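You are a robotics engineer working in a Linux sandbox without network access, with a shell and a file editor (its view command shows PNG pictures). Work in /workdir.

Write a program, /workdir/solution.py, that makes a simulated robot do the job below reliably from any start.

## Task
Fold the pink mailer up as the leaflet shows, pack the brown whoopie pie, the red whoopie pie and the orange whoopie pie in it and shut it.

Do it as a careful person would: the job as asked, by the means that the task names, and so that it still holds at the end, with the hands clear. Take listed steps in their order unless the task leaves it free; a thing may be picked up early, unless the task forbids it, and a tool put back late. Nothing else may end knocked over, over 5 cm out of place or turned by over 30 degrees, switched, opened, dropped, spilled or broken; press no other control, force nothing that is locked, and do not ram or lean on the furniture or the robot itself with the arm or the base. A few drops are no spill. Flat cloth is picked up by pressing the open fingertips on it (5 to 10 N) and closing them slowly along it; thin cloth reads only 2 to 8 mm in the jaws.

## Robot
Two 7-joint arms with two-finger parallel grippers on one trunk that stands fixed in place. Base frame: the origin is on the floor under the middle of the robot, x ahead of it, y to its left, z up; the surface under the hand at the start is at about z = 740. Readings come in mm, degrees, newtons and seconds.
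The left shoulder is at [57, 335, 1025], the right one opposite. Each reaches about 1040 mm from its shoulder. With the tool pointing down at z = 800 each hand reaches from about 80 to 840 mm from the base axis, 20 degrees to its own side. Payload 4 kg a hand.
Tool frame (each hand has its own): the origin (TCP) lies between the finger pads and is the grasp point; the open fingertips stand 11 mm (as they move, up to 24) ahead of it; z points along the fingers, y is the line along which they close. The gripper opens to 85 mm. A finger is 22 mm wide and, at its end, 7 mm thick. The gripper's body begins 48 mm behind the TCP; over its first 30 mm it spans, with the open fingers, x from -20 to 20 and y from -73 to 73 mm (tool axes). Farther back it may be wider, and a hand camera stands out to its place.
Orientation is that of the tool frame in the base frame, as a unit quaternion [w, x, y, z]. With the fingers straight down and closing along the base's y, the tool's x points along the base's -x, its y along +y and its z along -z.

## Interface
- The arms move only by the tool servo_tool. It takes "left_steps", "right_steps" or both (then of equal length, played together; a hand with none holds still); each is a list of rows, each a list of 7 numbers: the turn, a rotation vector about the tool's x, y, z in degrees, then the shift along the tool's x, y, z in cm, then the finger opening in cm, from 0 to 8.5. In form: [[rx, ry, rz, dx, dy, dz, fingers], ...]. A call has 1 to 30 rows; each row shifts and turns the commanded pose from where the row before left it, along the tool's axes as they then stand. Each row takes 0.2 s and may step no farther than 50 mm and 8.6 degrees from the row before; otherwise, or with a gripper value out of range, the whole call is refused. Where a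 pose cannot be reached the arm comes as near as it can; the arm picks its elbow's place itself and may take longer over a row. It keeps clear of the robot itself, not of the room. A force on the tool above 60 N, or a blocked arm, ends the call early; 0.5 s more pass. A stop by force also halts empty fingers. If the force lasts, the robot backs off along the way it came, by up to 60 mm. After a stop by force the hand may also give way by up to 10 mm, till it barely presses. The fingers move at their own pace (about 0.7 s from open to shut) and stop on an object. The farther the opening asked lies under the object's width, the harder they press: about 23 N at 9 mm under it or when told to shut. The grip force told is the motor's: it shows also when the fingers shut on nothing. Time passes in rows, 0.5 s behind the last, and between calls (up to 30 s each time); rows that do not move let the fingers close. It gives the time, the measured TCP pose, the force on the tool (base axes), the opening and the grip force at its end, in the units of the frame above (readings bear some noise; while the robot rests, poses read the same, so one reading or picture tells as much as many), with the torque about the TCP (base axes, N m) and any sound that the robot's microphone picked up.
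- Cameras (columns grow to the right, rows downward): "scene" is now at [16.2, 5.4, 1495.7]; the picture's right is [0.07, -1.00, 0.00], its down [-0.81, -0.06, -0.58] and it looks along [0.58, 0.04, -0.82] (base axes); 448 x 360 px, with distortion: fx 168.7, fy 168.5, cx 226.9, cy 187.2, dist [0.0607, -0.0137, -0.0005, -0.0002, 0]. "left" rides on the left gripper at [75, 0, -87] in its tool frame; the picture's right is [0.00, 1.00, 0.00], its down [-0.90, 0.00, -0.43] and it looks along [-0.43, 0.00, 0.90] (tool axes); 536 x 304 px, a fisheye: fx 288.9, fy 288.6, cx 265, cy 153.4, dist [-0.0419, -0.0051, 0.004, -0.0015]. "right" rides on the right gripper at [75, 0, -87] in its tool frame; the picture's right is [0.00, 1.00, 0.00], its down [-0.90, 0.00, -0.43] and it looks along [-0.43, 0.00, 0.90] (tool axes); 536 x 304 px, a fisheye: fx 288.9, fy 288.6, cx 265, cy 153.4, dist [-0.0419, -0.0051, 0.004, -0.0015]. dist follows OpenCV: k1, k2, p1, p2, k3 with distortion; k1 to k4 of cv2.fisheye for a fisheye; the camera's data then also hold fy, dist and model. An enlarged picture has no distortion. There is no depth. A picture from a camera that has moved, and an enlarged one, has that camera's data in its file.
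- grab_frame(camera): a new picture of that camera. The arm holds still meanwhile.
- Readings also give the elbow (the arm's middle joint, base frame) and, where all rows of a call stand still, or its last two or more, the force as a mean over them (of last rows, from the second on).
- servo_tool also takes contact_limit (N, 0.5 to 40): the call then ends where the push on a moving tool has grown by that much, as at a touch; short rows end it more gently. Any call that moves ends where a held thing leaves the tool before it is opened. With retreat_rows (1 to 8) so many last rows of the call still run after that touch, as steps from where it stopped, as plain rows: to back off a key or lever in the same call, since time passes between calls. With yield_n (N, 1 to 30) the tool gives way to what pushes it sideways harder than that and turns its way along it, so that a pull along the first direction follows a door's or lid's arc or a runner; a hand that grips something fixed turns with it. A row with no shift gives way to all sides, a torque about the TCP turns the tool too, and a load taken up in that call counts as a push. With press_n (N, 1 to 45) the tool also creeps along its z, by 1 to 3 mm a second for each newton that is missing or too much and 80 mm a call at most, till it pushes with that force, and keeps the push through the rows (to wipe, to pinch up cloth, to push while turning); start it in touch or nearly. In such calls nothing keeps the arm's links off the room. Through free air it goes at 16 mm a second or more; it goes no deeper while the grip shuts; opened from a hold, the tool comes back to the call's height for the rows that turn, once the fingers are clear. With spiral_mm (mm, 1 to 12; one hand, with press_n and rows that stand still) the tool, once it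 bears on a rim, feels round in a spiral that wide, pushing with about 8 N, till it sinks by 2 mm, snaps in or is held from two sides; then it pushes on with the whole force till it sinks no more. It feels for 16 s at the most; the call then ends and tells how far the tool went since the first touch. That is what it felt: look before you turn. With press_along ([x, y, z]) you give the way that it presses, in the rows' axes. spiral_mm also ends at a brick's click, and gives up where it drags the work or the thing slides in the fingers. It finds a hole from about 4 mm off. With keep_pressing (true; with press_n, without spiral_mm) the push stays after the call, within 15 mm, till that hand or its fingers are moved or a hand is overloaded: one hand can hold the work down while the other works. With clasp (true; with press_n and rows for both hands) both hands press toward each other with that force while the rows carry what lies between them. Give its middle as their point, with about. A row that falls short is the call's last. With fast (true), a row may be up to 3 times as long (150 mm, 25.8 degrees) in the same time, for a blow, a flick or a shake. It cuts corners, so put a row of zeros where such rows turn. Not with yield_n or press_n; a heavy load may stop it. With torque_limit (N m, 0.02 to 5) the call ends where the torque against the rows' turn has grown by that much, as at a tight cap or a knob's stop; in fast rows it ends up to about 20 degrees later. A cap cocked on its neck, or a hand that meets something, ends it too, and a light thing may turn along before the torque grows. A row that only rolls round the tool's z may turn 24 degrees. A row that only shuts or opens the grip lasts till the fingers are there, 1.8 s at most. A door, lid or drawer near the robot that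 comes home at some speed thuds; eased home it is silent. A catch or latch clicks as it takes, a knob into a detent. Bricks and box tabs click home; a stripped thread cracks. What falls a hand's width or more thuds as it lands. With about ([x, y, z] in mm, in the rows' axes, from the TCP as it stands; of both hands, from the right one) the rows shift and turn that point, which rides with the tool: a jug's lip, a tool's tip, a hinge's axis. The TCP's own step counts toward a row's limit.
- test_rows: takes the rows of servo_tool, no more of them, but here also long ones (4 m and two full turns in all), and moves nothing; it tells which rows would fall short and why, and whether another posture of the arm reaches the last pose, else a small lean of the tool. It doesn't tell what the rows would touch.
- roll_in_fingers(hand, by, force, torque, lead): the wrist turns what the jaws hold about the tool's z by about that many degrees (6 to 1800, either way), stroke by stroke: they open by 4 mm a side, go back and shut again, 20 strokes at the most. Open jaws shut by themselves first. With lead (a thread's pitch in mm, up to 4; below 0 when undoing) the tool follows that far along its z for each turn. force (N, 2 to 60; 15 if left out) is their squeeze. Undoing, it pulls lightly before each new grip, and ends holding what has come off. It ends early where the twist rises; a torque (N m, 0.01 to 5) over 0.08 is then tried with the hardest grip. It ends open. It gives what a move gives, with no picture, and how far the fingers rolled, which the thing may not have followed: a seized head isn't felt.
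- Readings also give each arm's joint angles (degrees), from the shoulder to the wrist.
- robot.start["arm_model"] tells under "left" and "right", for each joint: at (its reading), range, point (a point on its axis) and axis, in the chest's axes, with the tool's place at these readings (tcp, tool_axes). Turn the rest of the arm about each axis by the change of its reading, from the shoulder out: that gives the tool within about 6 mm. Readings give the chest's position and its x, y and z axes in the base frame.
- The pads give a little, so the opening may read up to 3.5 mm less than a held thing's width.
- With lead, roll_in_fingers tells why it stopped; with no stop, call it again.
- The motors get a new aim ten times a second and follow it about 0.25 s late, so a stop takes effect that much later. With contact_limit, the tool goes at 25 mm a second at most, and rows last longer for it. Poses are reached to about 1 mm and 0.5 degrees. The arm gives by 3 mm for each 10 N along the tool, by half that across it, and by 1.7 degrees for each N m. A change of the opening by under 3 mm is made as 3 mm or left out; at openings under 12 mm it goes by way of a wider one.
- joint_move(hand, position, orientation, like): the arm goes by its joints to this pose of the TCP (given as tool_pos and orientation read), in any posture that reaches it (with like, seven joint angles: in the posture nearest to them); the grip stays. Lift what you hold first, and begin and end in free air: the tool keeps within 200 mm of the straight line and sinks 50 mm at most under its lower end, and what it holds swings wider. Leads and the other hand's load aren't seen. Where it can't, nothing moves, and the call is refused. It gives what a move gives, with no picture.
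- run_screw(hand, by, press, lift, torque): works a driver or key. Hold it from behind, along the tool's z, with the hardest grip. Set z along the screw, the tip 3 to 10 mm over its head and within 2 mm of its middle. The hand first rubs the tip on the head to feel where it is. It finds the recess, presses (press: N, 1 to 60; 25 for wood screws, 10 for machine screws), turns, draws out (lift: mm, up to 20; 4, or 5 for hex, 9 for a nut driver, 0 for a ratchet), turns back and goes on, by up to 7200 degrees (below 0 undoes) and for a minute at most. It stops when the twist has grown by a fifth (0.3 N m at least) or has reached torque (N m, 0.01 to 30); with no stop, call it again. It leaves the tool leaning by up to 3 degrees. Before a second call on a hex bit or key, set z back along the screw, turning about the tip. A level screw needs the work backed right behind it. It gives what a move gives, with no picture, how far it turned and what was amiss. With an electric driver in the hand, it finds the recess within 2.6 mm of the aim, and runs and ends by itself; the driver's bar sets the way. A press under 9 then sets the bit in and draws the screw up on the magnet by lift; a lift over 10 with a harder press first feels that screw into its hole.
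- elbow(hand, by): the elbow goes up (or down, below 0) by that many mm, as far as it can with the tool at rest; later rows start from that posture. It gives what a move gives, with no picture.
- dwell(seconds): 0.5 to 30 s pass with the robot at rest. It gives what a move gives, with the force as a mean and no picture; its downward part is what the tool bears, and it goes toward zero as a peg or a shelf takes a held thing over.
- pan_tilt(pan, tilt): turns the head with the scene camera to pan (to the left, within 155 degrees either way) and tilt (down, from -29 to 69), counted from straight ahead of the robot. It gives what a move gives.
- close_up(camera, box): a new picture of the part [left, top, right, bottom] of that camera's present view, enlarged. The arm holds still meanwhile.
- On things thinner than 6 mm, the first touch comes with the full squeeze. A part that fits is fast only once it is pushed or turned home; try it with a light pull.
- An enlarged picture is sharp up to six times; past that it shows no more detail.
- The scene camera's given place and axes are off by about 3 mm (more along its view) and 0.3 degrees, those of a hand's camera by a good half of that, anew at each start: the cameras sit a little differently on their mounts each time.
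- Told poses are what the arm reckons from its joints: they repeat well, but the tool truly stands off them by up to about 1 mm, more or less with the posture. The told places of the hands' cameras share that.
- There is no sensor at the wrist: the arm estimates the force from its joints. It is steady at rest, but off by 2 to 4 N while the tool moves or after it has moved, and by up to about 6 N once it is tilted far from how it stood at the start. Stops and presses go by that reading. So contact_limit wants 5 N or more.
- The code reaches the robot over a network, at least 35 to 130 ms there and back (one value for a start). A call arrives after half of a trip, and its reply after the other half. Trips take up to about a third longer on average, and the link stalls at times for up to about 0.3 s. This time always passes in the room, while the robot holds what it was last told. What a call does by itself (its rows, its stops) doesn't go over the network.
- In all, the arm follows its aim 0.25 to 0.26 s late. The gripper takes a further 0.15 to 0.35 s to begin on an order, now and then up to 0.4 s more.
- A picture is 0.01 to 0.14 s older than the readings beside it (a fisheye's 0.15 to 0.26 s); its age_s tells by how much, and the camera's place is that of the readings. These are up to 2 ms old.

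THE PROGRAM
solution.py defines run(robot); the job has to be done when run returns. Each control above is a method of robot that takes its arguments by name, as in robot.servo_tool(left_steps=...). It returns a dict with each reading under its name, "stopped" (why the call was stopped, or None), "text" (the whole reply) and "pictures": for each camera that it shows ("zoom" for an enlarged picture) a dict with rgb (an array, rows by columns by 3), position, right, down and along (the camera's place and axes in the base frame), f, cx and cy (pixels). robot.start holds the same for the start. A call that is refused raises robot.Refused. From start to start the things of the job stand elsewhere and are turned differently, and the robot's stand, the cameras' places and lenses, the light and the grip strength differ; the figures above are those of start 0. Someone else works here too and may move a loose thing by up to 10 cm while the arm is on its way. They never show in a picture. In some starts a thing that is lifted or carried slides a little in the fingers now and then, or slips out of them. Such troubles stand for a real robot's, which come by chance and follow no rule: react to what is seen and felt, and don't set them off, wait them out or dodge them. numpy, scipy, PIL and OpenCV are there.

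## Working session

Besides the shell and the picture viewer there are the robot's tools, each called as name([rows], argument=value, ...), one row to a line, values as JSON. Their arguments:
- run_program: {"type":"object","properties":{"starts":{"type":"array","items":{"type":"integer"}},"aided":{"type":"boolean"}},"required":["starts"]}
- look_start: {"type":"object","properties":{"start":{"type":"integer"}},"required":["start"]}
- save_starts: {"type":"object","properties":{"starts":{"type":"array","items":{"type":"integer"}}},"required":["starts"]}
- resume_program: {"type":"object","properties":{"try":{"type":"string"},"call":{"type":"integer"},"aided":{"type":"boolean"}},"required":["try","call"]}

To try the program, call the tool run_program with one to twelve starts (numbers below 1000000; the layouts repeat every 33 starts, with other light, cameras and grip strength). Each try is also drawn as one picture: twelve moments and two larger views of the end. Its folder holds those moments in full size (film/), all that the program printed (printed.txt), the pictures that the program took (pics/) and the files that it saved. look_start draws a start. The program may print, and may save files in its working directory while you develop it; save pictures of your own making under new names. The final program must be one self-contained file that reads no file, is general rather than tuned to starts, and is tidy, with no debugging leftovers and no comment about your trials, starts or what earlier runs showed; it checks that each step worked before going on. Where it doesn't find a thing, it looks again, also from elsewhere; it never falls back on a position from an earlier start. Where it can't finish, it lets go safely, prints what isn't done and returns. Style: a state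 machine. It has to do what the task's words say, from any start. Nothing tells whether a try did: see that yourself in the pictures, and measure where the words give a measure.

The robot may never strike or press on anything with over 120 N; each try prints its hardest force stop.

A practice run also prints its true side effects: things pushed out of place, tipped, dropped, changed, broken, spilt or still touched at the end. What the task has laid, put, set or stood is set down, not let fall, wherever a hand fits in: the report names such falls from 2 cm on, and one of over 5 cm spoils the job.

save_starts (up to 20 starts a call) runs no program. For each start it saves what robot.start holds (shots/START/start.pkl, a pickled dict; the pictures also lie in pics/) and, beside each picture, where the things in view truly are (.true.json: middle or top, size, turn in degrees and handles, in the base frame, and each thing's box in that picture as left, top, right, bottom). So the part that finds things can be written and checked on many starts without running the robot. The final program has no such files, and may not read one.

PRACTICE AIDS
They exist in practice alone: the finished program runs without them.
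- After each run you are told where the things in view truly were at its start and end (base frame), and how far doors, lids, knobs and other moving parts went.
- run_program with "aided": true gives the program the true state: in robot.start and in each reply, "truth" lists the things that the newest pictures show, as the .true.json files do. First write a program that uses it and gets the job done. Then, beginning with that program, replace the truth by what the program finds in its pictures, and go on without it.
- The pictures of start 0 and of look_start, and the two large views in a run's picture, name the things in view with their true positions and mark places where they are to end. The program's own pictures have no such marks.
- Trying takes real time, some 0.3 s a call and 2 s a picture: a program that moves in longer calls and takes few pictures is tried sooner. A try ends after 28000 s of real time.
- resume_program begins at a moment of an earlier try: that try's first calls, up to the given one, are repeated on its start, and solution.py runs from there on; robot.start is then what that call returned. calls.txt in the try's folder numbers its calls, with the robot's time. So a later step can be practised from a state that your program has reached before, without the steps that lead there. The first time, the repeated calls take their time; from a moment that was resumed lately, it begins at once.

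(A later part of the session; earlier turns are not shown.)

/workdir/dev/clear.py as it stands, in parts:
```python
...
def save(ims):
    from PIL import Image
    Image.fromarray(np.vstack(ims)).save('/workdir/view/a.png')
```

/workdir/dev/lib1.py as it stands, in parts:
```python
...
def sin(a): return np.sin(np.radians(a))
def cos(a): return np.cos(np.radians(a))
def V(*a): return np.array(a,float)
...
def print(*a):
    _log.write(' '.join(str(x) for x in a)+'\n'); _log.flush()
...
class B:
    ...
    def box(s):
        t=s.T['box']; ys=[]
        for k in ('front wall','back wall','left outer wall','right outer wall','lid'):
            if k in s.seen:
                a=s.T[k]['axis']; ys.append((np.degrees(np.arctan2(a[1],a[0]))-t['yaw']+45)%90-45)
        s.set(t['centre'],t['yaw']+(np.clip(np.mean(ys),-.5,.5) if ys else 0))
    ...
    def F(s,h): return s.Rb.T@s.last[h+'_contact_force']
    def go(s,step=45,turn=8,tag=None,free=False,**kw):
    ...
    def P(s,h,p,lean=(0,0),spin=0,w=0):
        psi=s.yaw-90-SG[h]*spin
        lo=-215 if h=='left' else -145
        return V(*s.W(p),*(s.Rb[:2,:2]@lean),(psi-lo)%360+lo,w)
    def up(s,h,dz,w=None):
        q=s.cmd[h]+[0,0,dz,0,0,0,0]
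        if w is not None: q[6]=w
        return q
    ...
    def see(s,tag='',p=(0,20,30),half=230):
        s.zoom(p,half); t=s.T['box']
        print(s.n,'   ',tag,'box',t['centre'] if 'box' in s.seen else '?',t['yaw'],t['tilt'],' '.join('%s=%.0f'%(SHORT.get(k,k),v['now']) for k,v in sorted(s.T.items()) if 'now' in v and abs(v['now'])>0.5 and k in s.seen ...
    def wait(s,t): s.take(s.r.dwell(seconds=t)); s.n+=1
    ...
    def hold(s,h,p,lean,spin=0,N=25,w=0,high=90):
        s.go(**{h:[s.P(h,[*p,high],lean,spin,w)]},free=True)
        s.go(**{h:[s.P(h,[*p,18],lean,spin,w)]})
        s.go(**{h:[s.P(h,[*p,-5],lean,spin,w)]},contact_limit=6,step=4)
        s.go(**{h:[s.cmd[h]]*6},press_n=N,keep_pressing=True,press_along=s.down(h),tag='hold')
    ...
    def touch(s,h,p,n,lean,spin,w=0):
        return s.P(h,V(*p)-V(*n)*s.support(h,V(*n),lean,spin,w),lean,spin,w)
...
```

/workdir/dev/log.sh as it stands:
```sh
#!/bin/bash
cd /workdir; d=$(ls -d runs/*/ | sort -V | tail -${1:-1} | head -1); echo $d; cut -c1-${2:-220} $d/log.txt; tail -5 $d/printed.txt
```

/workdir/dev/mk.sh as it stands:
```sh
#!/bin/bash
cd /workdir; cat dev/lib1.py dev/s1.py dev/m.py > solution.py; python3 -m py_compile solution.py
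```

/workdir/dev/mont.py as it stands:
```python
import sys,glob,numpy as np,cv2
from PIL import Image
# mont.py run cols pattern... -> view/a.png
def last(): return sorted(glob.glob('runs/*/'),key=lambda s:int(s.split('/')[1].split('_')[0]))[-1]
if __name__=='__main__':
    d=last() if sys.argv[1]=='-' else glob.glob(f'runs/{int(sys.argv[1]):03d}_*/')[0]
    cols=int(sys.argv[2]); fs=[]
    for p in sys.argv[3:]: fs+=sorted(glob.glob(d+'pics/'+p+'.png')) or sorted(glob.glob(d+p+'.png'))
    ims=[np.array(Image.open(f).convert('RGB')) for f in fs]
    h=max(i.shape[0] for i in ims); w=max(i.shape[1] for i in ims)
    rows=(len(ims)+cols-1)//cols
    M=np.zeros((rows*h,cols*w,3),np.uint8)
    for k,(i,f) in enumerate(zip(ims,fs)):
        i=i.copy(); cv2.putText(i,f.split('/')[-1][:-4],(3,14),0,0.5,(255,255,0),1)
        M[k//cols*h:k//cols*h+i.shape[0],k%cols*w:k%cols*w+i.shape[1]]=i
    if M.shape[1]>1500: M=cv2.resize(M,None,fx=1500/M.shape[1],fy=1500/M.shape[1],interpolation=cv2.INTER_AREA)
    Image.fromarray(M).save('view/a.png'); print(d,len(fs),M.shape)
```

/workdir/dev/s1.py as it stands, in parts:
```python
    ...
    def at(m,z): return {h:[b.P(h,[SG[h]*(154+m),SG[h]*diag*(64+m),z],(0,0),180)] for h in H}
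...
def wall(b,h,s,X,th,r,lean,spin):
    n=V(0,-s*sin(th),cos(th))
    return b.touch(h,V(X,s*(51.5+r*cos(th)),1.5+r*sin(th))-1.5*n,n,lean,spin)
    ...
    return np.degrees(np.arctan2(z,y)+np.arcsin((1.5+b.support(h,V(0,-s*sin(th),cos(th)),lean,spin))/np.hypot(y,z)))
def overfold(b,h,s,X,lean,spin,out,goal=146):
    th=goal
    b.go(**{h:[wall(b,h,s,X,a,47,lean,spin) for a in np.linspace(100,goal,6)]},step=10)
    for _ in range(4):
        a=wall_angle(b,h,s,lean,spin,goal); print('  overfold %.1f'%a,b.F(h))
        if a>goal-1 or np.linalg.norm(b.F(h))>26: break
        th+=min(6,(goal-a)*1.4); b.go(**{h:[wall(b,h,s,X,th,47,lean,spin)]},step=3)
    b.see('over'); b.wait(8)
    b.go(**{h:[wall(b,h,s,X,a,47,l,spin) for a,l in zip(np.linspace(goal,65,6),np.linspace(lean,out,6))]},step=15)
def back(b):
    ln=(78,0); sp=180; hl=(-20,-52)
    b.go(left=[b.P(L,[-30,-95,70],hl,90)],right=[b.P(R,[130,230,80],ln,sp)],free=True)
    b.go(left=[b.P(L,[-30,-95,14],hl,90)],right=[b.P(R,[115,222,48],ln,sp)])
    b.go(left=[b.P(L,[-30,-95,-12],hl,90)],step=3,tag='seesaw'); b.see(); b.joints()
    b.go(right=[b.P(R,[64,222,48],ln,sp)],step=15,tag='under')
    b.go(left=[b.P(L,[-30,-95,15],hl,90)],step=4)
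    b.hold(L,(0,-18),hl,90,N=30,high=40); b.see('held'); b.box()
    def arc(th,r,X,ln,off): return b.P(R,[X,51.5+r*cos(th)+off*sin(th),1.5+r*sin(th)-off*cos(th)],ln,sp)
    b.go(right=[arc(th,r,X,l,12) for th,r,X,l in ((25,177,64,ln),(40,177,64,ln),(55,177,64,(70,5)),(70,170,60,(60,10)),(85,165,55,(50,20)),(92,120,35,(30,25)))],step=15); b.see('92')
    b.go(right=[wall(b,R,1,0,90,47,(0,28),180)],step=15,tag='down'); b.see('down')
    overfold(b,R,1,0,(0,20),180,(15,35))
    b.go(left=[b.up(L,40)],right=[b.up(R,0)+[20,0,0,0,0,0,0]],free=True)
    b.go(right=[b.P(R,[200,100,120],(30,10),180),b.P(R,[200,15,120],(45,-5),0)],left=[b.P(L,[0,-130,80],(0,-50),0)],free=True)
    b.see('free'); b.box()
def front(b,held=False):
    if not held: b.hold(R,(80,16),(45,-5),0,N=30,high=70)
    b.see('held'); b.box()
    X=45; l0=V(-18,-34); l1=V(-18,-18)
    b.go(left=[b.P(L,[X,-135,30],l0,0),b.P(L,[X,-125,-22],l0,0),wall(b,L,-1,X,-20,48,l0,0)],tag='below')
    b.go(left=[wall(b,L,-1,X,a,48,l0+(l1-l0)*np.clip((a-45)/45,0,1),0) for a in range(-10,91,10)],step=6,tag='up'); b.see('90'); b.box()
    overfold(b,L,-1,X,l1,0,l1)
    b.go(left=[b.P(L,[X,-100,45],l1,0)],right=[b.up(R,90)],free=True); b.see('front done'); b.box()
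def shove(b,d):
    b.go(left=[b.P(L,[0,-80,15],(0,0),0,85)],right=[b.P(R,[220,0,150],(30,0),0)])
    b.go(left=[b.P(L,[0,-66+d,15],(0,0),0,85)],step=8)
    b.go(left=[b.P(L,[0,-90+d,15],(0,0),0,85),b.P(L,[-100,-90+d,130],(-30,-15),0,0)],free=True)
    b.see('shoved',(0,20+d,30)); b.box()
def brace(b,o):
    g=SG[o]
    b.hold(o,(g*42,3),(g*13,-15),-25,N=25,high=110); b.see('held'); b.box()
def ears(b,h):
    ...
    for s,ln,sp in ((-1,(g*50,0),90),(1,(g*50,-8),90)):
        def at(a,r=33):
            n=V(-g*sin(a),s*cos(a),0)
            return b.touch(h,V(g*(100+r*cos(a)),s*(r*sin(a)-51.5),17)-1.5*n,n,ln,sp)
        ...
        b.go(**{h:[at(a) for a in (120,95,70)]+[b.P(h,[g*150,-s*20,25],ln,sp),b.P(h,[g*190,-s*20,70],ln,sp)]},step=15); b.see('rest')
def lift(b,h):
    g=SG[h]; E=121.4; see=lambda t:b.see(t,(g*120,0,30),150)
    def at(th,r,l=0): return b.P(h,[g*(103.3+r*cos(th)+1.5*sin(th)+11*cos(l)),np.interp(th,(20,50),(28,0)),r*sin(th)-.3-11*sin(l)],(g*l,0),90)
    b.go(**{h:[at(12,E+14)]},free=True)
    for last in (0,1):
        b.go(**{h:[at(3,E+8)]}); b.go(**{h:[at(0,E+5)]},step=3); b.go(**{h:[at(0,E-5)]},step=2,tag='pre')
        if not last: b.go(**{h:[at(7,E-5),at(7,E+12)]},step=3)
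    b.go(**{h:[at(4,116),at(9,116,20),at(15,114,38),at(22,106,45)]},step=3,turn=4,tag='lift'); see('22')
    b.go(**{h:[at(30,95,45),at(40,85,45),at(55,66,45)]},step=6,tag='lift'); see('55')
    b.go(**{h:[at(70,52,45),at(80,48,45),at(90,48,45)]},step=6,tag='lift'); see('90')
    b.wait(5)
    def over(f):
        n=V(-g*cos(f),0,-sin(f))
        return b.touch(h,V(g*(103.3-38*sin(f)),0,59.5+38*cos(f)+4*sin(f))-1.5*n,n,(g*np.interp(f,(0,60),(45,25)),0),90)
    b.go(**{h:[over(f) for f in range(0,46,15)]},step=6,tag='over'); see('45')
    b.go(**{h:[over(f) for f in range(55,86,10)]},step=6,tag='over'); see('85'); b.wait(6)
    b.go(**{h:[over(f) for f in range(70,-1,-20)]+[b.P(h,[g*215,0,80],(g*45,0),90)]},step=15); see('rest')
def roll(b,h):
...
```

```bash
cd /workdir && dev/log.sh 1 250 | tail -n +8; python3 dev/mont.py - 5 '*zoom'
```

```text
14     55 box [498.0, -192.0, 741.0] -94.0 0 B=82 F=81 Lbe=79 Lfe=82 Lo=1 Rbe=81 Rfe=81 Ri=-3 Ro=54 Rt=-2
15 lift r t237 tip [113.8   0.2  39.7] err [ 1.2  0.  -0.2] F [ 0.9 -0.2  2.3] w 0.0 22.1 q7 87.5 
16     90 box [498.0, -192.0, 741.0] -94.0 0 B=81 F=80 Lbe=79 Lfe=82 Lo=1 Rbe=89 Rfe=89 Ri=-3 Ro=88 Rt=-2
18 over r t247 tip [79.8  0.2 92.8] err [0.4 0.1 0.5] F [1.2 0.  2.6] w 0.0 17.1 q7 72.7 
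19     45 box [498.0, -193.0, 741.0] -94.0 0 B=81 F=80 Lbe=79 Lfe=82 Lo=1 Rbe=95 Rfe=94 Ri=14 Ro=91 Rt=27
20 over r t249 tip [66.  -0.3 72.9] err [ 0.  -0.4  0.9] F [ 0.6 -0.8  4. ] w 0.0 16.8 q7 67.4 
21     85 box [498.0, -193.0, 741.0] -94.0 0 B=81 F=80 Lbe=79 Lfe=82 Lo=1 Rbe=94 Rfe=94 Ri=13 Ro=91 Rt=63
24     rest box [499.0, -193.0, 741.0] -94.0 0 B=81 F=80 Lbe=79 Lfe=82 Lo=1 Lid=-10 Ri=2 Ro=52 Rt=36
26 in r t265 tip [145.1   3.   55.8] err [ 0.5 -0.  -0.6] F [-1.8  0.8  2.1] w 48.1 0.1 q7 162.9 
27     in box [499.0, -193.0, 741.0] -94.0 0 B=80 F=80 Lbe=79 Lfe=82 Lo=1 Rbe=83 Rfe=83 Ri=2 Ro=63 Rt=37
28 up r t269 tip [90.5  3.4 64.2] err [ 1.1  0.4 -1.2] F [ 0.1 -0.3  3.2] w 48.1 0.0 q7 155.9 
29     up box [499.0, -193.0, 741.0] -94.0 0 B=80 F=80 Lbe=79 Lfe=82 Lo=1 Rbe=90 Rfe=90 Ri=5 Ro=90 Rt=48
30 turn r t271 tip [84.4  3.6 54.3] err [ 0.3  0.6 -0.2] F [-1.3  0.   4.6] w 45.5 0.7 q7 127.4 
31     turn box [499.0, -193.0, 741.0] -94.0 0 B=81 F=81 Lbe=79 Lfe=82 Lo=1 Rbe=90 Rfe=90 Ri=25 Ro=90 Rt=66
32 turn r t273 tip [84.4  3.4 45.6] err [ 0.5  0.4 -0.4] F [0.2 0.  1.9] w 42.3 0.4 q7 101.5 
33     flat box [499.0, -193.0, 741.0] -94.0 0 B=81 F=81 Lbe=79 Lfe=82 Lo=1 Rbe=90 Rfe=90 Ri=50 Ro=90 Rt=68
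34 down r t276 tip [89.2  3.3 21. ] err [ 0.7  0.3 -1. ] F [0.4 1.1 2.6] w 32.9 1.0 q7 98.0 
35     down box [499.0, -193.0, 741.0] -94.0 0 B=81 F=81 Lbe=79 Lfe=82 Lo=1 Rbe=90 Rfe=90 Ri=82 Ro=90 Rt=70
36 close r t278 tip [97.5  2.9 18.9] err [ 1.1  0.  -1.1] F [ 1.4 -1.5  1.5] w 16.1 1.8 q7 99.8 
37     close box [499.0, -193.0, 741.0] -94.0 0 B=81 F=81 Lbe=79 Lfe=82 Lo=1 Rbe=90 Rfe=90 Ri=103 Ro=90 Rt=69
38 shut r t281 tip [100.7   3.1  18.8] err [ 0.6  0.1 -0.9] F [1.7 2.2 1.6] w 9.7 22.6 q7 99.1 
39     shut box [499.0, -193.0, 741.0] -94.0 0 B=81 F=81 Lbe=79 Lfe=82 Lo=1 Rbe=90 Rfe=90 Ri=112 Ro=90 Rt=68
runs/036_start17/ 15 (719, 1500, 3)
```

```bash
cd /workdir
cat > dev/m.py <<'E'
def main(b):
    b.cmd[R][6]=0
    b.see(); b.box(); see=lambda t:b.see(t,(40,0,30),200)
    b.go(left=[b.up(L,100)],free=True)
    l=(-25,-15)
    b.go(left=[b.P(L,[0,-90,100],l,0),wall(b,L,-1,0,65,45,l,0)])
    b.go(left=[wall(b,L,-1,0,a,45,l,0) for a in (80,94)],step=3,tag='f'); see('front')
    b.go(left=[wall(b,L,-1,0,65,45,l,0)]); see('front off')
    l=(-10,32)
    b.go(left=[b.P(L,[-200,-90,130],(-25,0),90),b.P(L,[-230,120,130],l,180),b.P(L,[0,130,70],l,180),wall(b,L,1,0,60,42,l,180)],free=True)
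    b.go(left=[wall(b,L,1,0,a,42,l,180) for a in (80,94)],step=3,tag='b'); see('back')
    b.go(left=[wall(b,L,1,0,60,42,l,180)]); see('back off')
    b.go(right=[b.up(R,0,30)]*2); see('open'); b.wait(2); see('open')
E
dev/mk.sh; tail -2 runs/036_start17/calls.txt
```

```text
142 280.8 s servo_tool
143 281.0 s close_up
```

resume_program(try="036_start17", call=143, aided=true)

```text
start 17: the program ran to its end; ended at 295 s after 9 calls; force stops 0; side effects: pie box right side is still touched; pie box right inner is still touched; picture: runs/037_start17/film.png
truly, at the start (base frame, mm): pink mailer middle [457.0, -144.0, 741.0], turned -88.0 degrees; brown whoopie pie middle [658.0, 90.0, 766.0], turned 121.0 degrees; pink mailer inside top [461.0, -144.0, 743.0], turned -88.0 degrees; red whoopie pie middle [599.0, 150.0, 766.0], turned 135.0 degrees; orange whoopie pie middle [540.0, 209.0, 766.0], turned 149.0 degrees; berry cream round middle [670.0, 328.0, 750.0], turned 90.0 degrees; pink mailer right outer wall middle [461.0, -277.0, 741.0], turned to -0.0 degrees (shut 90.0, open 0.0); pink mailer right back ear middle [539.0, -265.0, 741.0], turned to 0.0 degrees (shut 90.0, open 0.0); pink mailer right wall top middle [461.0, -309.0, 741.0], turned to -0.0 degrees (shut 90.0, open 0.0); serving board middle [599.0, 150.0, 745.0], turned 135.0 degrees; vanilla cream round middle [671.0, 412.0, 750.0], turned 90.0 degrees; pink mailer back wall middle [538.0, -142.0, 741.0], turned to -0.0 degrees (shut 90.0, open 0.0); pink mailer right inner wall middle [462.0, -341.0, 741.0], turned to -0.0 degrees (shut 90.0, open 0.0); pink mailer right front ear middle [381.0, -269.0, 741.0], turned to -0.0 degrees (shut 90.0, open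 0.0); pink mailer right lid wing middle [620.0, -253.0, 741.0], turned to 0.0 degrees (shut 90.0, open 0.0); pink mailer front wall middle [377.0, -147.0, 741.0], turned to 0.0 degrees (shut 90.0, open 0.0)
truly, at the end (base frame, mm): pink mailer middle [497.0, -193.0, 742.0], turned -92.0 degrees; brown whoopie pie middle [658.0, 90.0, 766.0], turned 121.0 degrees; pink mailer inside top [501.0, -193.0, 743.0], turned -92.0 degrees; red whoopie pie middle [599.0, 150.0, 766.0], turned 135.0 degrees; orange whoopie pie middle [540.0, 209.0, 766.0], turned 149.0 degrees; pink mailer right inner wall middle [493.0, -290.0, 774.0], turned to 112.1 degrees (shut 90.0, open 0.0); pink mailer right outer wall middle [493.0, -296.0, 771.0], turned to 90.1 degrees (shut 90.0, open 0.0); pink mailer right wall top middle [493.0, -293.0, 801.0], turned to 67.9 degrees (shut 90.0, open 0.0); pink mailer right front ear middle [464.0, -292.0, 769.0], turned to 89.6 degrees (shut 90.0, open 0.0); pink mailer right back ear middle [526.0, -294.0, 772.0], turned to 89.6 degrees (shut 90.0, open 0.0); pink mailer right lid wing middle [569.0, -309.0, 846.0], turned to 0.0 degrees (shut 90.0, open 0.0); pink mailer front wall middle [446.0, -191.0, 770.0], turned to 90.8 degrees (shut 90.0, open 0.0); pink mailer back wall middle [553.0, -195.0, 770.0], turned to 81.3 degrees (shut 90.0, open 0.0); pink mailer left lid wing middle [578.0, -83.0, 846.0], turned to 0.1 degrees (shut 90.0, open 0.0); pink mailer lid middle [573.0, -196.0, 846.0], turned to -10.1 degrees (shut 90.0, open 0.0); pink mailer left inner wall middle [505.0, 3.0, 742.0], turned to -0.0 degrees (shut 90.0, open 0.0)
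truly, parts that move: pink mailer right outer wall turns from 90 (shut) to 0 (open) degrees: -0 at the start, -0 to 91.1 on the way, 90.1 at the end; pink mailer right back ear turns from 90 (shut) to 0 (open) degrees: 0 at the start, 0 to 94.7 on the way, 89.6 at the end; pink mailer right wall top turns from 90 (shut) to 0 (open) degrees: -0 at the start, -2.4 to 69.6 on the way, 67.9 at the end; pink mailer back wall turns from 90 (shut) to 0 (open) degrees: -0 at the start, -0 to 83.3 on the way, 81.3 at the end; pink mailer right inner wall turns from 90 (shut) to 0 (open) degrees: -0 at the start, -3.2 to 112.1 on the way, 112.1 at the end; pink mailer right front ear turns from 90 (shut) to 0 (open) degrees: -0 at the start, -0 to 94.5 on the way, 89.6 at the end; pink mailer right lid wing turns from 90 (shut) to 0 (open) degrees: 0 at the start, 0 to 0 on the way, 0 at the end; pink mailer front wall turns from 90 (shut) to 0 (open) degrees: 0 at the start, 0 to 91.3 on the way, 90.8 at the end
```

```bash
cd /workdir && dev/log.sh 1 250; python3 dev/mont.py - 4 '*zoom'
```

```text
runs/037_start17/
2      box [499.0, -193.0, 741.0] -94.0 0 B=81 F=81 Lbe=79 Lfe=82 Lo=1 Rbe=90 Rfe=90 Ri=112 Ro=90 Rt=68
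5 f l t287 tip [  0.6 -62.   47.3] err [ 0.7 -1.1  0.1] F [ 1.  -4.2  0.4] w 0.0 21.6 q7 71.8 
6     front box [499.0, -193.0, 742.0] -93.0 0 B=81 F=91 Lbe=79 Lfe=82 Lid=-10 Rbe=90 Rfe=90 Ri=112 Ro=90 Rt=68
8     front off box [497.0, -193.0, 741.0] -92.0 0 B=81 F=91 Lbe=79 Lfe=82 Lid=-10 Rbe=90 Rfe=90 Ri=112 Ro=90 Rt=68
   TEXT ['left hand out of reach, approached as far as the arm can: row 28 (row 28: joint 6 at its end (1 is at the shoulder); short by 14.0 mm and 6.0 degrees)']
[18.2, 77.2, -32.9, 6.8, 10.1, 116.4, -6.4] [-34.0, 55.7, -63.8, 118.8, 81.3, 51.0, 99.9]
ABORT
runs/037_start17/ 4 (300, 1500, 3)
```

```bash
cd /workdir && cat > dev/m.py <<'E'
def main(b):
    b.cmd[R][6]=0
    b.see(); b.box(); see=lambda t:b.see(t,(40,0,30),200)
    l=(-48,22)
    b.go(left=[b.P(L,[-200,-90,130],(-25,0),90),b.P(L,[-230,120,130],l,180),b.P(L,[-160,120,50],l,180),wall(b,L,1,-60,50,42,l,180)],free=True)
    b.go(left=[wall(b,L,1,-60,a,42,l,180) for a in (80,88)],step=3,tag='b'); see('back')
    b.go(left=[wall(b,L,1,-60,a,42,l,180) for a in (92,96)],step=3,tag='b'); see('back')
    b.go(left=[wall(b,L,1,-60,60,42,l,180)]); see('back off')
    b.go(right=[b.up(R,0,30)]*2); see('open'); b.wait(2); see('open')
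E
dev/mk.sh; tail -3 runs/037_start17/calls.txt
```

```text
150 288.8 s servo_tool
151 288.9 s close_up
152 295.4 s servo_tool
```

resume_program(try="037_start17", call=151, aided=true)

```text
start 17: the program ran to its end; ended at 309 s after 14 calls; force stops 0; side effects: pie box right side is still touched; pie box right inner is still touched; picture: runs/038_start17/film.png
truly, at the start (base frame, mm): pink mailer middle [457.0, -144.0, 741.0], turned -88.0 degrees; brown whoopie pie middle [658.0, 90.0, 766.0], turned 121.0 degrees; pink mailer inside top [461.0, -144.0, 743.0], turned -88.0 degrees; red whoopie pie middle [599.0, 150.0, 766.0], turned 135.0 degrees; orange whoopie pie middle [540.0, 209.0, 766.0], turned 149.0 degrees; berry cream round middle [670.0, 328.0, 750.0], turned 90.0 degrees; pink mailer right outer wall middle [461.0, -277.0, 741.0], turned to -0.0 degrees (shut 90.0, open 0.0); pink mailer right back ear middle [539.0, -265.0, 741.0], turned to 0.0 degrees (shut 90.0, open 0.0); pink mailer right wall top middle [461.0, -309.0, 741.0], turned to -0.0 degrees (shut 90.0, open 0.0); serving board middle [599.0, 150.0, 745.0], turned 135.0 degrees; vanilla cream round middle [671.0, 412.0, 750.0], turned 90.0 degrees; pink mailer back wall middle [538.0, -142.0, 741.0], turned to -0.0 degrees (shut 90.0, open 0.0); pink mailer right inner wall middle [462.0, -341.0, 741.0], turned to -0.0 degrees (shut 90.0, open 0.0); pink mailer right front ear middle [381.0, -269.0, 741.0], turned to -0.0 degrees (shut 90.0, open 0.0); pink mailer right lid wing middle [620.0, -253.0, 741.0], turned to 0.0 degrees (shut 90.0, open 0.0); pink mailer front wall middle [377.0, -147.0, 741.0], turned to 0.0 degrees (shut 90.0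, open 0.0)
truly, at the end (base frame, mm): pink mailer middle [497.0, -203.0, 742.0], turned -93.0 degrees; brown whoopie pie middle [658.0, 90.0, 766.0], turned 121.0 degrees; pink mailer inside top [501.0, -203.0, 743.0], turned -93.0 degrees; red whoopie pie middle [599.0, 150.0, 766.0], turned 135.0 degrees; orange whoopie pie middle [540.0, 209.0, 766.0], turned 149.0 degrees; pink mailer right inner wall middle [493.0, -290.0, 778.0], turned to 98.4 degrees (shut 90.0, open 0.0); pink mailer right outer wall middle [492.0, -307.0, 771.0], turned to 88.2 degrees (shut 90.0, open 0.0); pink mailer right wall top middle [492.0, -305.0, 802.0], turned to 56.9 degrees (shut 90.0, open 0.0); pink mailer right back ear middle [525.0, -305.0, 772.0], turned to 89.1 degrees (shut 90.0, open 0.0); pink mailer right front ear middle [462.0, -301.0, 770.0], turned to 89.3 degrees (shut 90.0, open 0.0); pink mailer left back ear middle [536.0, -101.0, 772.0], turned to 79.2 degrees (shut 90.0, open 0.0); pink mailer left lid wing middle [575.0, -94.0, 848.0], turned to 5.2 degrees (shut 90.0, open 0.0); pink mailer back wall middle [553.0, -206.0, 770.0], turned to 82.0 degrees (shut 90.0, open 0.0); pink mailer right lid wing middle [565.0, -320.0, 847.0], turned to 0.0 degrees (shut 90.0, open 0.0); pink mailer front wall middle [445.0, -200.0, 770.0], turned to 87.5 degrees (shut 90.0, open 0.0); pink mailer lid middle [571.0, -207.0, 847.0], turned to -8.6 degrees (shut 90.0, open 0.0)
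truly, parts that move: pink mailer right outer wall turns from 90 (shut) to 0 (open) degrees: -0 at the start, -0 to 90.4 on the way, 88.2 at the end; pink mailer right back ear turns from 90 (shut) to 0 (open) degrees: 0 at the start, 0 to 90 on the way, 89.1 at the end; pink mailer right wall top turns from 90 (shut) to 0 (open) degrees: -0 at the start, -0 to 69 on the way, 56.9 at the end; pink mailer back wall turns from 90 (shut) to 0 (open) degrees: -0 at the start, -0 to 82 on the way, 82 at the end; pink mailer right inner wall turns from 90 (shut) to 0 (open) degrees: -0 at the start, -0 to 112.2 on the way, 98.4 at the end; pink mailer right front ear turns from 90 (shut) to 0 (open) degrees: -0 at the start, -0 to 90 on the way, 89.3 at the end; pink mailer right lid wing turns from 90 (shut) to 0 (open) degrees: 0 at the start, 0 to 0 on the way, 0 at the end; pink mailer front wall turns from 90 (shut) to 0 (open) degrees: 0 at the start, 0 to 91.3 on the way, 87.5 at the end
```

```bash
cd /workdir && dev/log.sh 1 250; python3 dev/mont.py - 3 '*zoom'
```

```text
runs/038_start17/
2      box [497.0, -193.0, 741.0] -92.0 0 B=81 F=91 Lbe=79 Lfe=82 Lid=-10 Rbe=90 Rfe=90 Ri=112 Ro=90 Rt=68
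5 b l t301 tip [-60.3  65.7  42.9] err [-0.4 -0.1 -0.3] F [-2.   4.5 -0.1] w 0.0 17.2 q7 -12.7 
6     back box [494.0, -193.0, 746.0] -91.0 2 B=82 Lbe=79 Lw=17 Lid=-6 Rbe=90 Rfe=90 Ri=111 Ro=90 Rt=69
7 b l t303 tip [-61.2  62.3  44. ] err [-1.3  2.2 -0.6] F [-1.7  5.4 -0.4] w 0.0 17.6 q7 -12.7 
8     back box [492.0, -192.0, 747.0] -90.0 3 B=82 Lbe=79 Lw=16 Lid=-6 Rbe=90 Rfe=90 Ri=111 Ro=90 Rt=69
10     back off box [498.0, -195.0, 743.0] -93.0 1 B=82 Lbe=79 Lw=6 Lid=-8 Rbe=90 Rfe=90 Ri=112 Ro=90 Rt=68
12     open box [497.0, -203.0, 741.0] -93.0 0 B=82 F=88 Lbe=79 Lw=5 Lid=-9 Rbe=89 Rfe=89 Ri=98 Ro=88 Rt=57
14     open box [497.0, -203.0, 742.0] -93.0 0 B=82 F=88 Lbe=79 Lw=5 Lid=-9 Rbe=89 Rfe=89 Ri=98 Ro=88 Rt=57
runs/038_start17/ 7 (1074, 1344, 3)
```

```bash
cd /workdir
python3 - <<'E'
s=open('dev/s1.py').read()
s=s.replace("out,goal=146)","out,goal=156)").replace("for _ in range(4):\n        a=wall_angle","for _ in range(6):\n        a=wall_angle").replace("np.linalg.norm(b.F(h))>26","np.linalg.norm(b.F(h))>40")
s=s.replace("b.hold(R,(80,16),(45,-5),0,N=30,high=70)","b.hold(R,(80,22),(45,-5),0,N=30,high=70)")
s=s.replace("b.go(left=[b.P(L,[X,-135,30],l0,0),b.P(L,[X,-125,-22],l0,0),wall(b,L,-1,X,-20,48,l0,0)],tag='below')","b.go(left=[b.P(L,[X,-140,30],l0,0),b.P(L,[X,-122,-20],l0,0),b.P(L,[X,-109,-20],l0,0)],tag='below')")
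s=s.replace("for a in range(-10,91,10)],step=6,tag='up')","for a in range(0,91,10)],step=6,tag='up')")
s=s.replace("left=[b.P(L,[0,-130,80],(0,-50),0)],free=True)","left=[b.P(L,[0,-130,80],(-18,-34),0)],free=True)")
open('dev/s1.py','w').write(s)
E
cat > dev/m.py <<'E'
def main(b):
    b.see(); b.box(); back(b); front(b); shove(b,105)
E
dev/mk.sh
```

```text
(no output)
```

resume_program(try="025_start17", call=10, aided=true)

```text
start 17: the program ran to its end; ended at 103 s after 47 calls; force stops 0; side effects: none; picture: runs/039_start17/film.png
truly, at the start (base frame, mm): pink mailer middle [457.0, -144.0, 741.0], turned -88.0 degrees; brown whoopie pie middle [658.0, 90.0, 766.0], turned 121.0 degrees; pink mailer inside top [461.0, -144.0, 743.0], turned -88.0 degrees; red whoopie pie middle [599.0, 150.0, 766.0], turned 135.0 degrees; orange whoopie pie middle [540.0, 209.0, 766.0], turned 149.0 degrees; berry cream round middle [670.0, 328.0, 750.0], turned 90.0 degrees; pink mailer right outer wall middle [461.0, -277.0, 741.0], turned to -0.0 degrees (shut 90.0, open 0.0); pink mailer right back ear middle [539.0, -265.0, 741.0], turned to 0.0 degrees (shut 90.0, open 0.0); pink mailer right wall top middle [461.0, -309.0, 741.0], turned to -0.0 degrees (shut 90.0, open 0.0); serving board middle [599.0, 150.0, 745.0], turned 135.0 degrees; vanilla cream round middle [671.0, 412.0, 750.0], turned 90.0 degrees; pink mailer back wall middle [538.0, -142.0, 741.0], turned to -0.0 degrees (shut 90.0, open 0.0); pink mailer right inner wall middle [462.0, -341.0, 741.0], turned to -0.0 degrees (shut 90.0, open 0.0); pink mailer right front ear middle [381.0, -269.0, 741.0], turned to -0.0 degrees (shut 90.0, open 0.0); pink mailer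 right lid wing middle [620.0, -253.0, 741.0], turned to 0.0 degrees (shut 90.0, open 0.0); pink mailer front wall middle [377.0, -147.0, 741.0], turned to 0.0 degrees (shut 90.0, open 0.0)
truly, at the end (base frame, mm): pink mailer middle [497.0, -178.0, 741.0], turned -89.0 degrees; brown whoopie pie middle [658.0, 90.0, 766.0], turned 121.0 degrees; pink mailer inside top [501.0, -178.0, 743.0], turned -89.0 degrees; red whoopie pie middle [599.0, 150.0, 766.0], turned 135.0 degrees; orange whoopie pie middle [540.0, 209.0, 766.0], turned 149.0 degrees; pink mailer left front ear middle [431.0, -62.0, 770.0], turned to -38.2 degrees (shut 90.0, open 0.0); pink mailer front wall middle [448.0, -179.0, 770.0], turned to 94.0 degrees (shut 90.0, open 0.0); pink mailer left outer wall middle [495.0, -46.0, 742.0], turned to 0.0 degrees (shut 90.0, open 0.0); pink mailer left lid wing middle [574.0, -64.0, 845.0], turned to 0.1 degrees (shut 90.0, open 0.0); pink mailer left wall top middle [494.0, -13.0, 742.0], turned to 0.0 degrees (shut 90.0, open 0.0); pink mailer right front ear middle [436.0, -297.0, 770.0], turned to -38.1 degrees (shut 90.0, open 0.0); pink mailer left inner wall middle [493.0, 18.0, 742.0], turned to 0.0 degrees (shut 90.0, open 0.0); pink mailer right inner wall middle [501.0, -374.0, 742.0], turned to -0.0 degrees (shut 90.0, open 0.0); pink mailer left back ear middle [563.0, -59.0, 768.0], turned to -38.5 degrees (shut 90.0, open 0.0); pink mailer right wall top middle [500.0, -343.0, 742.0], turned to 0.0 degrees (shut 90.0, open 0.0); pink mailer lid middle [576.0, -177.0, 844.0], turned to -20.3 degrees (shut 90.0, open 0.0)
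truly, parts that move: pink mailer right outer wall turns from 90 (shut) to 0 (open) degrees: -0 at the start, -0 to 0.2 on the way, 0.1 at the end; pink mailer right back ear turns from 90 (shut) to 0 (open) degrees: 0 at the start, -69.3 to 0 on the way, -38.5 at the end; pink mailer right wall top turns from 90 (shut) to 0 (open) degrees: -0 at the start, -0 to -0 on the way, 0 at the end; pink mailer back wall turns from 90 (shut) to 0 (open) degrees: -0 at the start, -0.4 to 158.2 on the way, 84.6 at the end; pink mailer right inner wall turns from 90 (shut) to 0 (open) degrees: -0 at the start, -0 to -0 on the way, -0 at the end; pink mailer right front ear turns from 90 (shut) to 0 (open) degrees: -0 at the start, -68.5 to -0 on the way, -38.1 at the end; pink mailer right lid wing turns from 90 (shut) to 0 (open) degrees: 0 at the start, 0 to 0 on the way, 0 at the end; pink mailer front wall turns from 90 (shut) to 0 (open) degrees: 0 at the start, -2.2 to 157.9 on the way, 94 at the end
```

```bash
cd /workdir && dev/log.sh 1 150 | tail -n +10; python3 dev/mont.py - 4 '*zoom'
```

```text
16 down r t37 tip [ 1.3 64.8 49.4] err [1.3 1.9 1. ] F [-0.8  2.3  0.4] w 0.0 22.5 q7 -19.7 
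17     down box [393.0, -181.0, 741.0] -87.0 0 B=89 F=-2 Lid=1 Rfe=-1 Tuck=1
  overfold 141.2 [ 1.9  9.8 19.6]
  overfold 147.6 [ 2.3  6.9 20.8]
  overfold 155.7 [ 1.8  7.1 15.9]
21     over box [393.0, -181.0, 741.0] -87.0 0 B=156 F=-2 Lbe=-61 Lid=-38 Rbe=-61 Rfe=-1 Tuck=1
27     free box [392.0, -181.0, 741.0] -87.0 0 B=92 F=-2 Lid=-20 Rbe=-39 Rfe=-1
31 hold r t70 tip [80.7 23.2  6.3] err [ 0.  -0.  -0.5] F [ 4.3 -4.2 29.6] w 0.0 21.5 q7 153.5 
32     held box [392.0, -181.0, 741.0] -87.0 0 B=92 F=-2 Lid=-20 Rbe=-39 Rfe=-1 Tuck=1
33 below l t72 tip [  44.7 -109.3  -19.8] err [-0.3 -0.3  0.2] F [ 1.5 -2.5  1.8] w 0.0 22.0 q7 12.9 
34 up l t77 tip [ 44.6 -64.7  49.8] err [-0.4 -1.   0.3] F [-0.1 -4.9 -0.1] w 0.0 17.0 q7 54.5 
35     90 box [395.0, -180.0, 741.0] -88.0 0 B=92 F=86 Lid=-20 Rbe=-38 Rfe=-1 Tuck=1
  overfold 144.2 [ -4.1 -11.3  12.4]
  overfold 151.6 [-5.4 -9.6 13.5]
  overfold 158.9 [ 0.  -8.7  9.5]
39     over box [396.0, -180.0, 741.0] -89.0 0 B=92 F=157 Lfe=-64 Lid=-20 Rbe=-38 Rfe=-64 Tuck=1
43     front done box [396.0, -180.0, 741.0] -89.0 0 B=92 F=94 Lfe=-38 Lid=-20 Rbe=-38 Rfe=-38 Tuck=1
47     shoved box [497.0, -178.0, 741.0] -89.0 0 F=94 Lbe=-38 Lfe=-38 Lid=-20 Rfe=-38
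runs/039_start17/ 13 (1199, 1500, 3)
```

```bash
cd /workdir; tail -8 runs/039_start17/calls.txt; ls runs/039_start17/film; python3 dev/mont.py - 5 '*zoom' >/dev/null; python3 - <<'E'
from PIL import Image; import glob
f=sorted(glob.glob('/workdir/runs/039_start17/film/*'))[-3:]
ims=[Image.open(x).convert('RGB') for x in f]; print(f,ims[0].size)
w=520; ims=[i.resize((w,int(i.height*w/i.width))) for i in ims]
a=Image.open('/workdir/view/a.png'); a=a.crop((0,a.height*2//3,a.width*3//5,a.height))
o=Image.new('RGB',(w*3,ims[0].height+a.height)); [o.paste(i,(k*w,0)) for k,i in enumerate(ims)]; o.paste(a,(0,ims[0].height)); o.save('/workdir/view/a.png')
E
```

```text
50 91.1 s dwell
51 94.1 s servo_tool
52 95.1 s servo_tool
53 95.3 s close_up
54 96.8 s servo_tool
55 100.4 s servo_tool
56 102.5 s servo_tool
57 102.6 s close_up
00_13s.png
01_13s.png
02_25s.png
03_30s.png
04_36s.png
05_51s.png
06_62s.png
07_72s.png
08_80s.png
09_91s.png
10_102s.png
11_103s.png
['/workdir/runs/039_start17/film/09_91s.png', '/workdir/runs/039_start17/film/10_102s.png', '/workdir/runs/039_start17/film/11_103s.png'] (640, 400)
```

View /workdir/view/a.png

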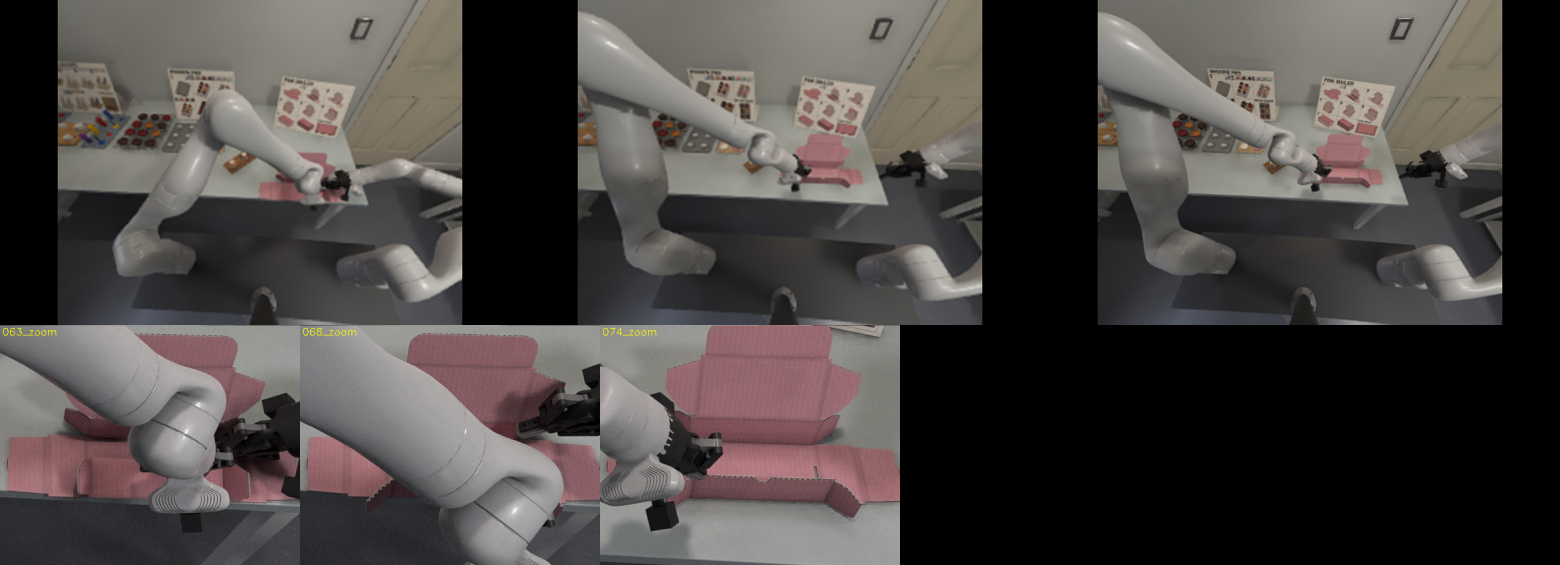

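```bash
cd /workdir && python3 - <<'E'
s=open('dev/s1.py').read()
a=s.index("        def at(a,r=33)"); e=s.index("def lift(")
s=s[:a]+'''        def at(a):
            n=V(-g*sin(a),s*cos(a),0); r=np.interp(a,(100,140),(32,39))
            return b.touch(h,V(g*(100+r*cos(a)),s*(r*sin(a)-51.5),17)-1.5*n,n,ln,sp)
        b.go(**{h:[b.P(h,[g*205,-s*100,70],ln,sp),b.P(h,[g*180,-s*125,35],ln,sp),b.P(h,[g*135,-s*122,17],ln,sp)]},free=True)
        b.go(**{h:[b.P(h,[g*128,-s*95,17],ln,sp)]+[at(a) for a in (*range(-15,121,15),135,145,155)]},step=8,tag='ear'); b.see('over'); b.wait(6)
        b.go(**{h:[at(a) for a in (120,95,70)]+[b.P(h,[g*150,-s*20,25],ln,sp),b.P(h,[g*190,-s*20,70],ln,sp)]},step=15); b.see('rest')
'''+s[e:]
open('dev/s1.py','w').write(s)
E
cat > dev/m.py <<'E'
def main(b):
    b.see(); b.box()
    ears(b,R)
    b.go(left=[b.up(L,120)],right=[b.P(R,[220,0,150],(20,0),0)],free=True)
    ears(b,L)
    b.go(right=[b.up(R,120),b.P(R,[240,28,130],(0,0),90)],left=[b.P(L,[-190,0,130],(-30,-10),0)],free=True)
    brace(b,L); lift(b,R); roll(b,R)
    b.go(right=[b.up(R,0,30)]*2); b.see('open')
E
dev/mk.sh
```

```text
(no output)
```

resume_program(try="039_start17", call=57, aided=true)

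```text
start 17: the program ran to its end; ended at 290 s after 85 calls; force stops 0; side effects: pie box is still touched; picture: runs/040_start17/film.png
truly, at the start (base frame, mm): pink mailer middle [457.0, -144.0, 741.0], turned -88.0 degrees; brown whoopie pie middle [658.0, 90.0, 766.0], turned 121.0 degrees; pink mailer inside top [461.0, -144.0, 743.0], turned -88.0 degrees; red whoopie pie middle [599.0, 150.0, 766.0], turned 135.0 degrees; orange whoopie pie middle [540.0, 209.0, 766.0], turned 149.0 degrees; berry cream round middle [670.0, 328.0, 750.0], turned 90.0 degrees; pink mailer right outer wall middle [461.0, -277.0, 741.0], turned to -0.0 degrees (shut 90.0, open 0.0); pink mailer right back ear middle [539.0, -265.0, 741.0], turned to 0.0 degrees (shut 90.0, open 0.0); pink mailer right wall top middle [461.0, -309.0, 741.0], turned to -0.0 degrees (shut 90.0, open 0.0); serving board middle [599.0, 150.0, 745.0], turned 135.0 degrees; vanilla cream round middle [671.0, 412.0, 750.0], turned 90.0 degrees; pink mailer back wall middle [538.0, -142.0, 741.0], turned to -0.0 degrees (shut 90.0, open 0.0); pink mailer right inner wall middle [462.0, -341.0, 741.0], turned to -0.0 degrees (shut 90.0, open 0.0); pink mailer right front ear middle [381.0, -269.0, 741.0], turned to -0.0 degrees (shut 90.0, open 0.0); pink mailer right lid wing middle [620.0, -253.0, 741.0], turned to 0.0 degrees (shut 90.0, open 0.0); pink mailer front wall middle [377.0, -147.0, 741.0], turned to 0.0 degrees (shut 90.0, open 0.0)
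truly, at the end (base frame, mm): pink mailer middle [499.0, -179.0, 741.0], turned -90.0 degrees; brown whoopie pie middle [658.0, 90.0, 766.0], turned 121.0 degrees; pink mailer inside top [503.0, -179.0, 743.0], turned -90.0 degrees; red whoopie pie middle [599.0, 150.0, 766.0], turned 135.0 degrees; orange whoopie pie middle [540.0, 209.0, 766.0], turned 149.0 degrees; pink mailer right inner wall middle [499.0, -276.0, 773.0], turned to 101.1 degrees (shut 90.0, open 0.0); pink mailer right outer wall middle [499.0, -283.0, 771.0], turned to 89.6 degrees (shut 90.0, open 0.0); pink mailer right wall top middle [499.0, -280.0, 800.0], turned to 78.0 degrees (shut 90.0, open 0.0); pink mailer right back ear middle [530.0, -280.0, 770.0], turned to 89.4 degrees (shut 90.0, open 0.0); pink mailer right front ear middle [469.0, -279.0, 770.0], turned to 89.4 degrees (shut 90.0, open 0.0); pink mailer left front ear middle [469.0, -78.0, 770.0], turned to 85.1 degrees (shut 90.0, open 0.0); pink mailer left back ear middle [531.0, -78.0, 770.0], turned to 86.6 degrees (shut 90.0, open 0.0); pink mailer front wall middle [446.0, -179.0, 770.0], turned to 87.1 degrees (shut 90.0, open 0.0); pink mailer back wall middle [553.0, -180.0, 771.0], turned to 86.2 degrees (shut 90.0, open 0.0); pink mailer left outer wall middle [500.0, -47.0, 742.0], turned to 0.6 degrees (shut 90.0, open 0.0); pink mailer right lid wing middle [575.0, -293.0, 845.0], turned to 1.1 degrees (shut 90.0, open 0.0)
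truly, parts that move: pink mailer right outer wall turns from 90 (shut) to 0 (open) degrees: -0 at the start, -0 to 90.4 on the way, 89.6 at the end; pink mailer right back ear turns from 90 (shut) to 0 (open) degrees: 0 at the start, -69.3 to 146.9 on the way, 89.4 at the end; pink mailer right wall top turns from 90 (shut) to 0 (open) degrees: -0 at the start, -3.1 to 99 on the way, 78 at the end; pink mailer back wall turns from 90 (shut) to 0 (open) degrees: -0 at the start, -0.4 to 158.2 on the way, 86.2 at the end; pink mailer right inner wall turns from 90 (shut) to 0 (open) degrees: -0 at the start, -4.3 to 107.4 on the way, 101.1 at the end; pink mailer right front ear turns from 90 (shut) to 0 (open) degrees: -0 at the start, -68.5 to 147.4 on the way, 89.4 at the end; pink mailer right lid wing turns from 90 (shut) to 0 (open) degrees: 0 at the start, 0 to 1.2 on the way, 1.1 at the end; pink mailer front wall turns from 90 (shut) to 0 (open) degrees: 0 at the start, -2.2 to 157.9 on the way, 87.1 at the end
```

```bash
cd /workdir && dev/log.sh 1 250 | grep -v "tip \[" | sed 's/box \[[^]]*\]//'
```

```text
runs/040_start17/
2       -89.0 0 F=94 Lbe=-38 Lfe=-38 Lid=-20 Rfe=-38
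8     held  -89.0 0 B=85 F=94 Lbe=-38 Lfe=-38 Lid=-20
11     over  -89.0 0 B=87 F=94 Lbe=-38 Lfe=-38 Rbe=147 Rfe=-38
14     rest  -89.0 0 B=86 F=94 Lbe=-38 Lfe=-38 Lid=-20 Rbe=86 Rw=1
17     over  -88.0 0 B=86 F=88 Lbe=-38 Lfe=-38 Lid=-20 Rbe=86 Rfe=147
20     rest  -88.0 0 B=86 F=86 Lbe=-38 Lfe=-38 Lid=-20 Rfe=87
27     held  -88.0 0 B=86 F=86 Lid=-20 Rbe=86 Rfe=87 Rw=1
30     over  -88.0 0 B=87 F=86 Lbe=148 Lfe=-38 Rbe=86 Rfe=87
33     rest  -88.0 0 B=86 F=86 Lw=1 Lid=-20 Rbe=86 Rfe=87
36     over  -88.0 0 B=86 F=88 Lbe=87 Lfe=144 Rbe=86 Rfe=87
39     rest  -88.0 0 B=86 F=87 Lfe=85 Lid=-20 Rbe=86 Rfe=87
46     held  -88.0 0 B=86 F=87 Lbe=87 Lfe=85 Lw=1 Lid=-20 Rw=1
56     22  -88.0 0 B=86 F=87 Lbe=87 Lfe=85 Lid=-20 Rbe=86 Ri=8 Ro=16 Rt=9
58     55  -90.0 0 B=86 F=87 Lbe=87 Lfe=85 Lo=1 Rbe=86 Rfe=87 Ri=-4 Rw=1 Ro=54 Rt=-2
60     90  -90.0 0 B=86 F=87 Lbe=87 Lfe=85 Lo=1 Rbe=89 Rfe=89 Ri=-4 Rw=1 Ro=89 Rt=-3
63     45  -90.0 0 B=86 F=87 Lbe=87 Lfe=85 Lo=1 Rbe=90 Rfe=90 Ri=16 Rw=1 Ro=90 Rt=27
65     85  -90.0 0 B=86 F=87 Lbe=87 Lfe=85 Lo=1 Rbe=90 Rfe=90 Ri=15 Rw=1 Ro=90 Rt=62
68     rest  -90.0 0 B=86 F=87 Lbe=87 Lfe=85 Lw=1 Lo=1 Lid=-20 Ri=3 Ro=51 Rt=35
71     in  -90.0 0 B=86 F=87 Lbe=87 Lfe=85 Lo=1 Rbe=86 Rfe=87 Ri=3 Rw=1 Ro=64 Rt=35
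73     up  -90.0 0 B=86 F=87 Lbe=87 Lfe=85 Lo=1 Rbe=90 Rfe=90 Ri=5 Rw=1 Ro=90 Rt=48
75     turn  -90.0 0 B=86 F=87 Lbe=87 Lfe=85 Lo=1 Rbe=90 Rfe=90 Ri=11 Rw=1 Ro=90 Rt=79
77     flat  -90.0 0 B=86 F=87 Lbe=87 Lfe=85 Lo=1 Rbe=90 Rfe=90 Ri=17 Rw=1 Ro=90 Rt=98
79     down  -90.0 0 B=86 F=87 Lbe=87 Lfe=85 Lo=1 Rbe=90 Rfe=90 Ri=48 Rw=1 Ro=90 Rt=99
81     close  -90.0 0 B=86 F=87 Lbe=87 Lfe=85 Lo=1 Rbe=89 Rfe=89 Ri=78 Rw=1 Ro=89 Rt=87
83     shut  -90.0 0 B=86 F=87 Lbe=87 Lfe=85 Lo=1 Rbe=90 Rfe=90 Ri=107 Rw=1 Ro=90 Rt=73
85     open  -90.0 0 B=86 F=87 Lbe=87 Lfe=85 Lo=1 Rbe=89 Rfe=89 Ri=101 Rw=1 Ro=90 Rt=78
```

```bash
cd /workdir; grep -c TEXT runs/040_start17/log.txt; tail -4 runs/040_start17/log.txt | cut -c1-150; cat > dev/m.py <<'E'
def main(b):
    b.see(); b.box(); see=lambda t:b.see(t,(90,0,30),130); l=(0,-12)
    print([k for k in b.last])
    b.go(right=[b.P(R,[100,3,85],l,0,30),b.P(R,[98,3,85],l,0,0),b.P(R,[98,3,70],l,0,0)],free=True)
    for z in (63,61,59,57,55):
        r=b.go(right=[b.P(R,[98,3,z],l,0,0)],step=3,tag='press'); see('')
    b.go(right=[b.up(R,30)]); see('off')
E
dev/mk.sh; tail -1 runs/040_start17/calls.txt
```

```text
0
81     close box [499.0, -179.0, 741.0] -90.0 0 B=86 F=87 Lbe=87 Lfe=85 Lo=1 Rbe=89 Rfe=89 Ri=78 Rw=1 Ro=89 Rt=87
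82 shut r t287 tip [100.5   3.4  20.6] err [0.5 0.3 0.9] F [-0.7 -1.7  4.6] w 9.9 26.7 q7 103.2 
83     shut box [499.0, -179.0, 741.0] -90.0 0 B=86 F=87 Lbe=87 Lfe=85 Lo=1 Rbe=90 Rfe=90 Ri=107 Rw=1 Ro=90 Rt=73
85     open box [499.0, -179.0, 741.0] -90.0 0 B=86 F=87 Lbe=87 Lfe=85 Lo=1 Rbe=89 Rfe=89 Ri=101 Rw=1 Ro=90 Rt=78
142 289.5 s close_up
```

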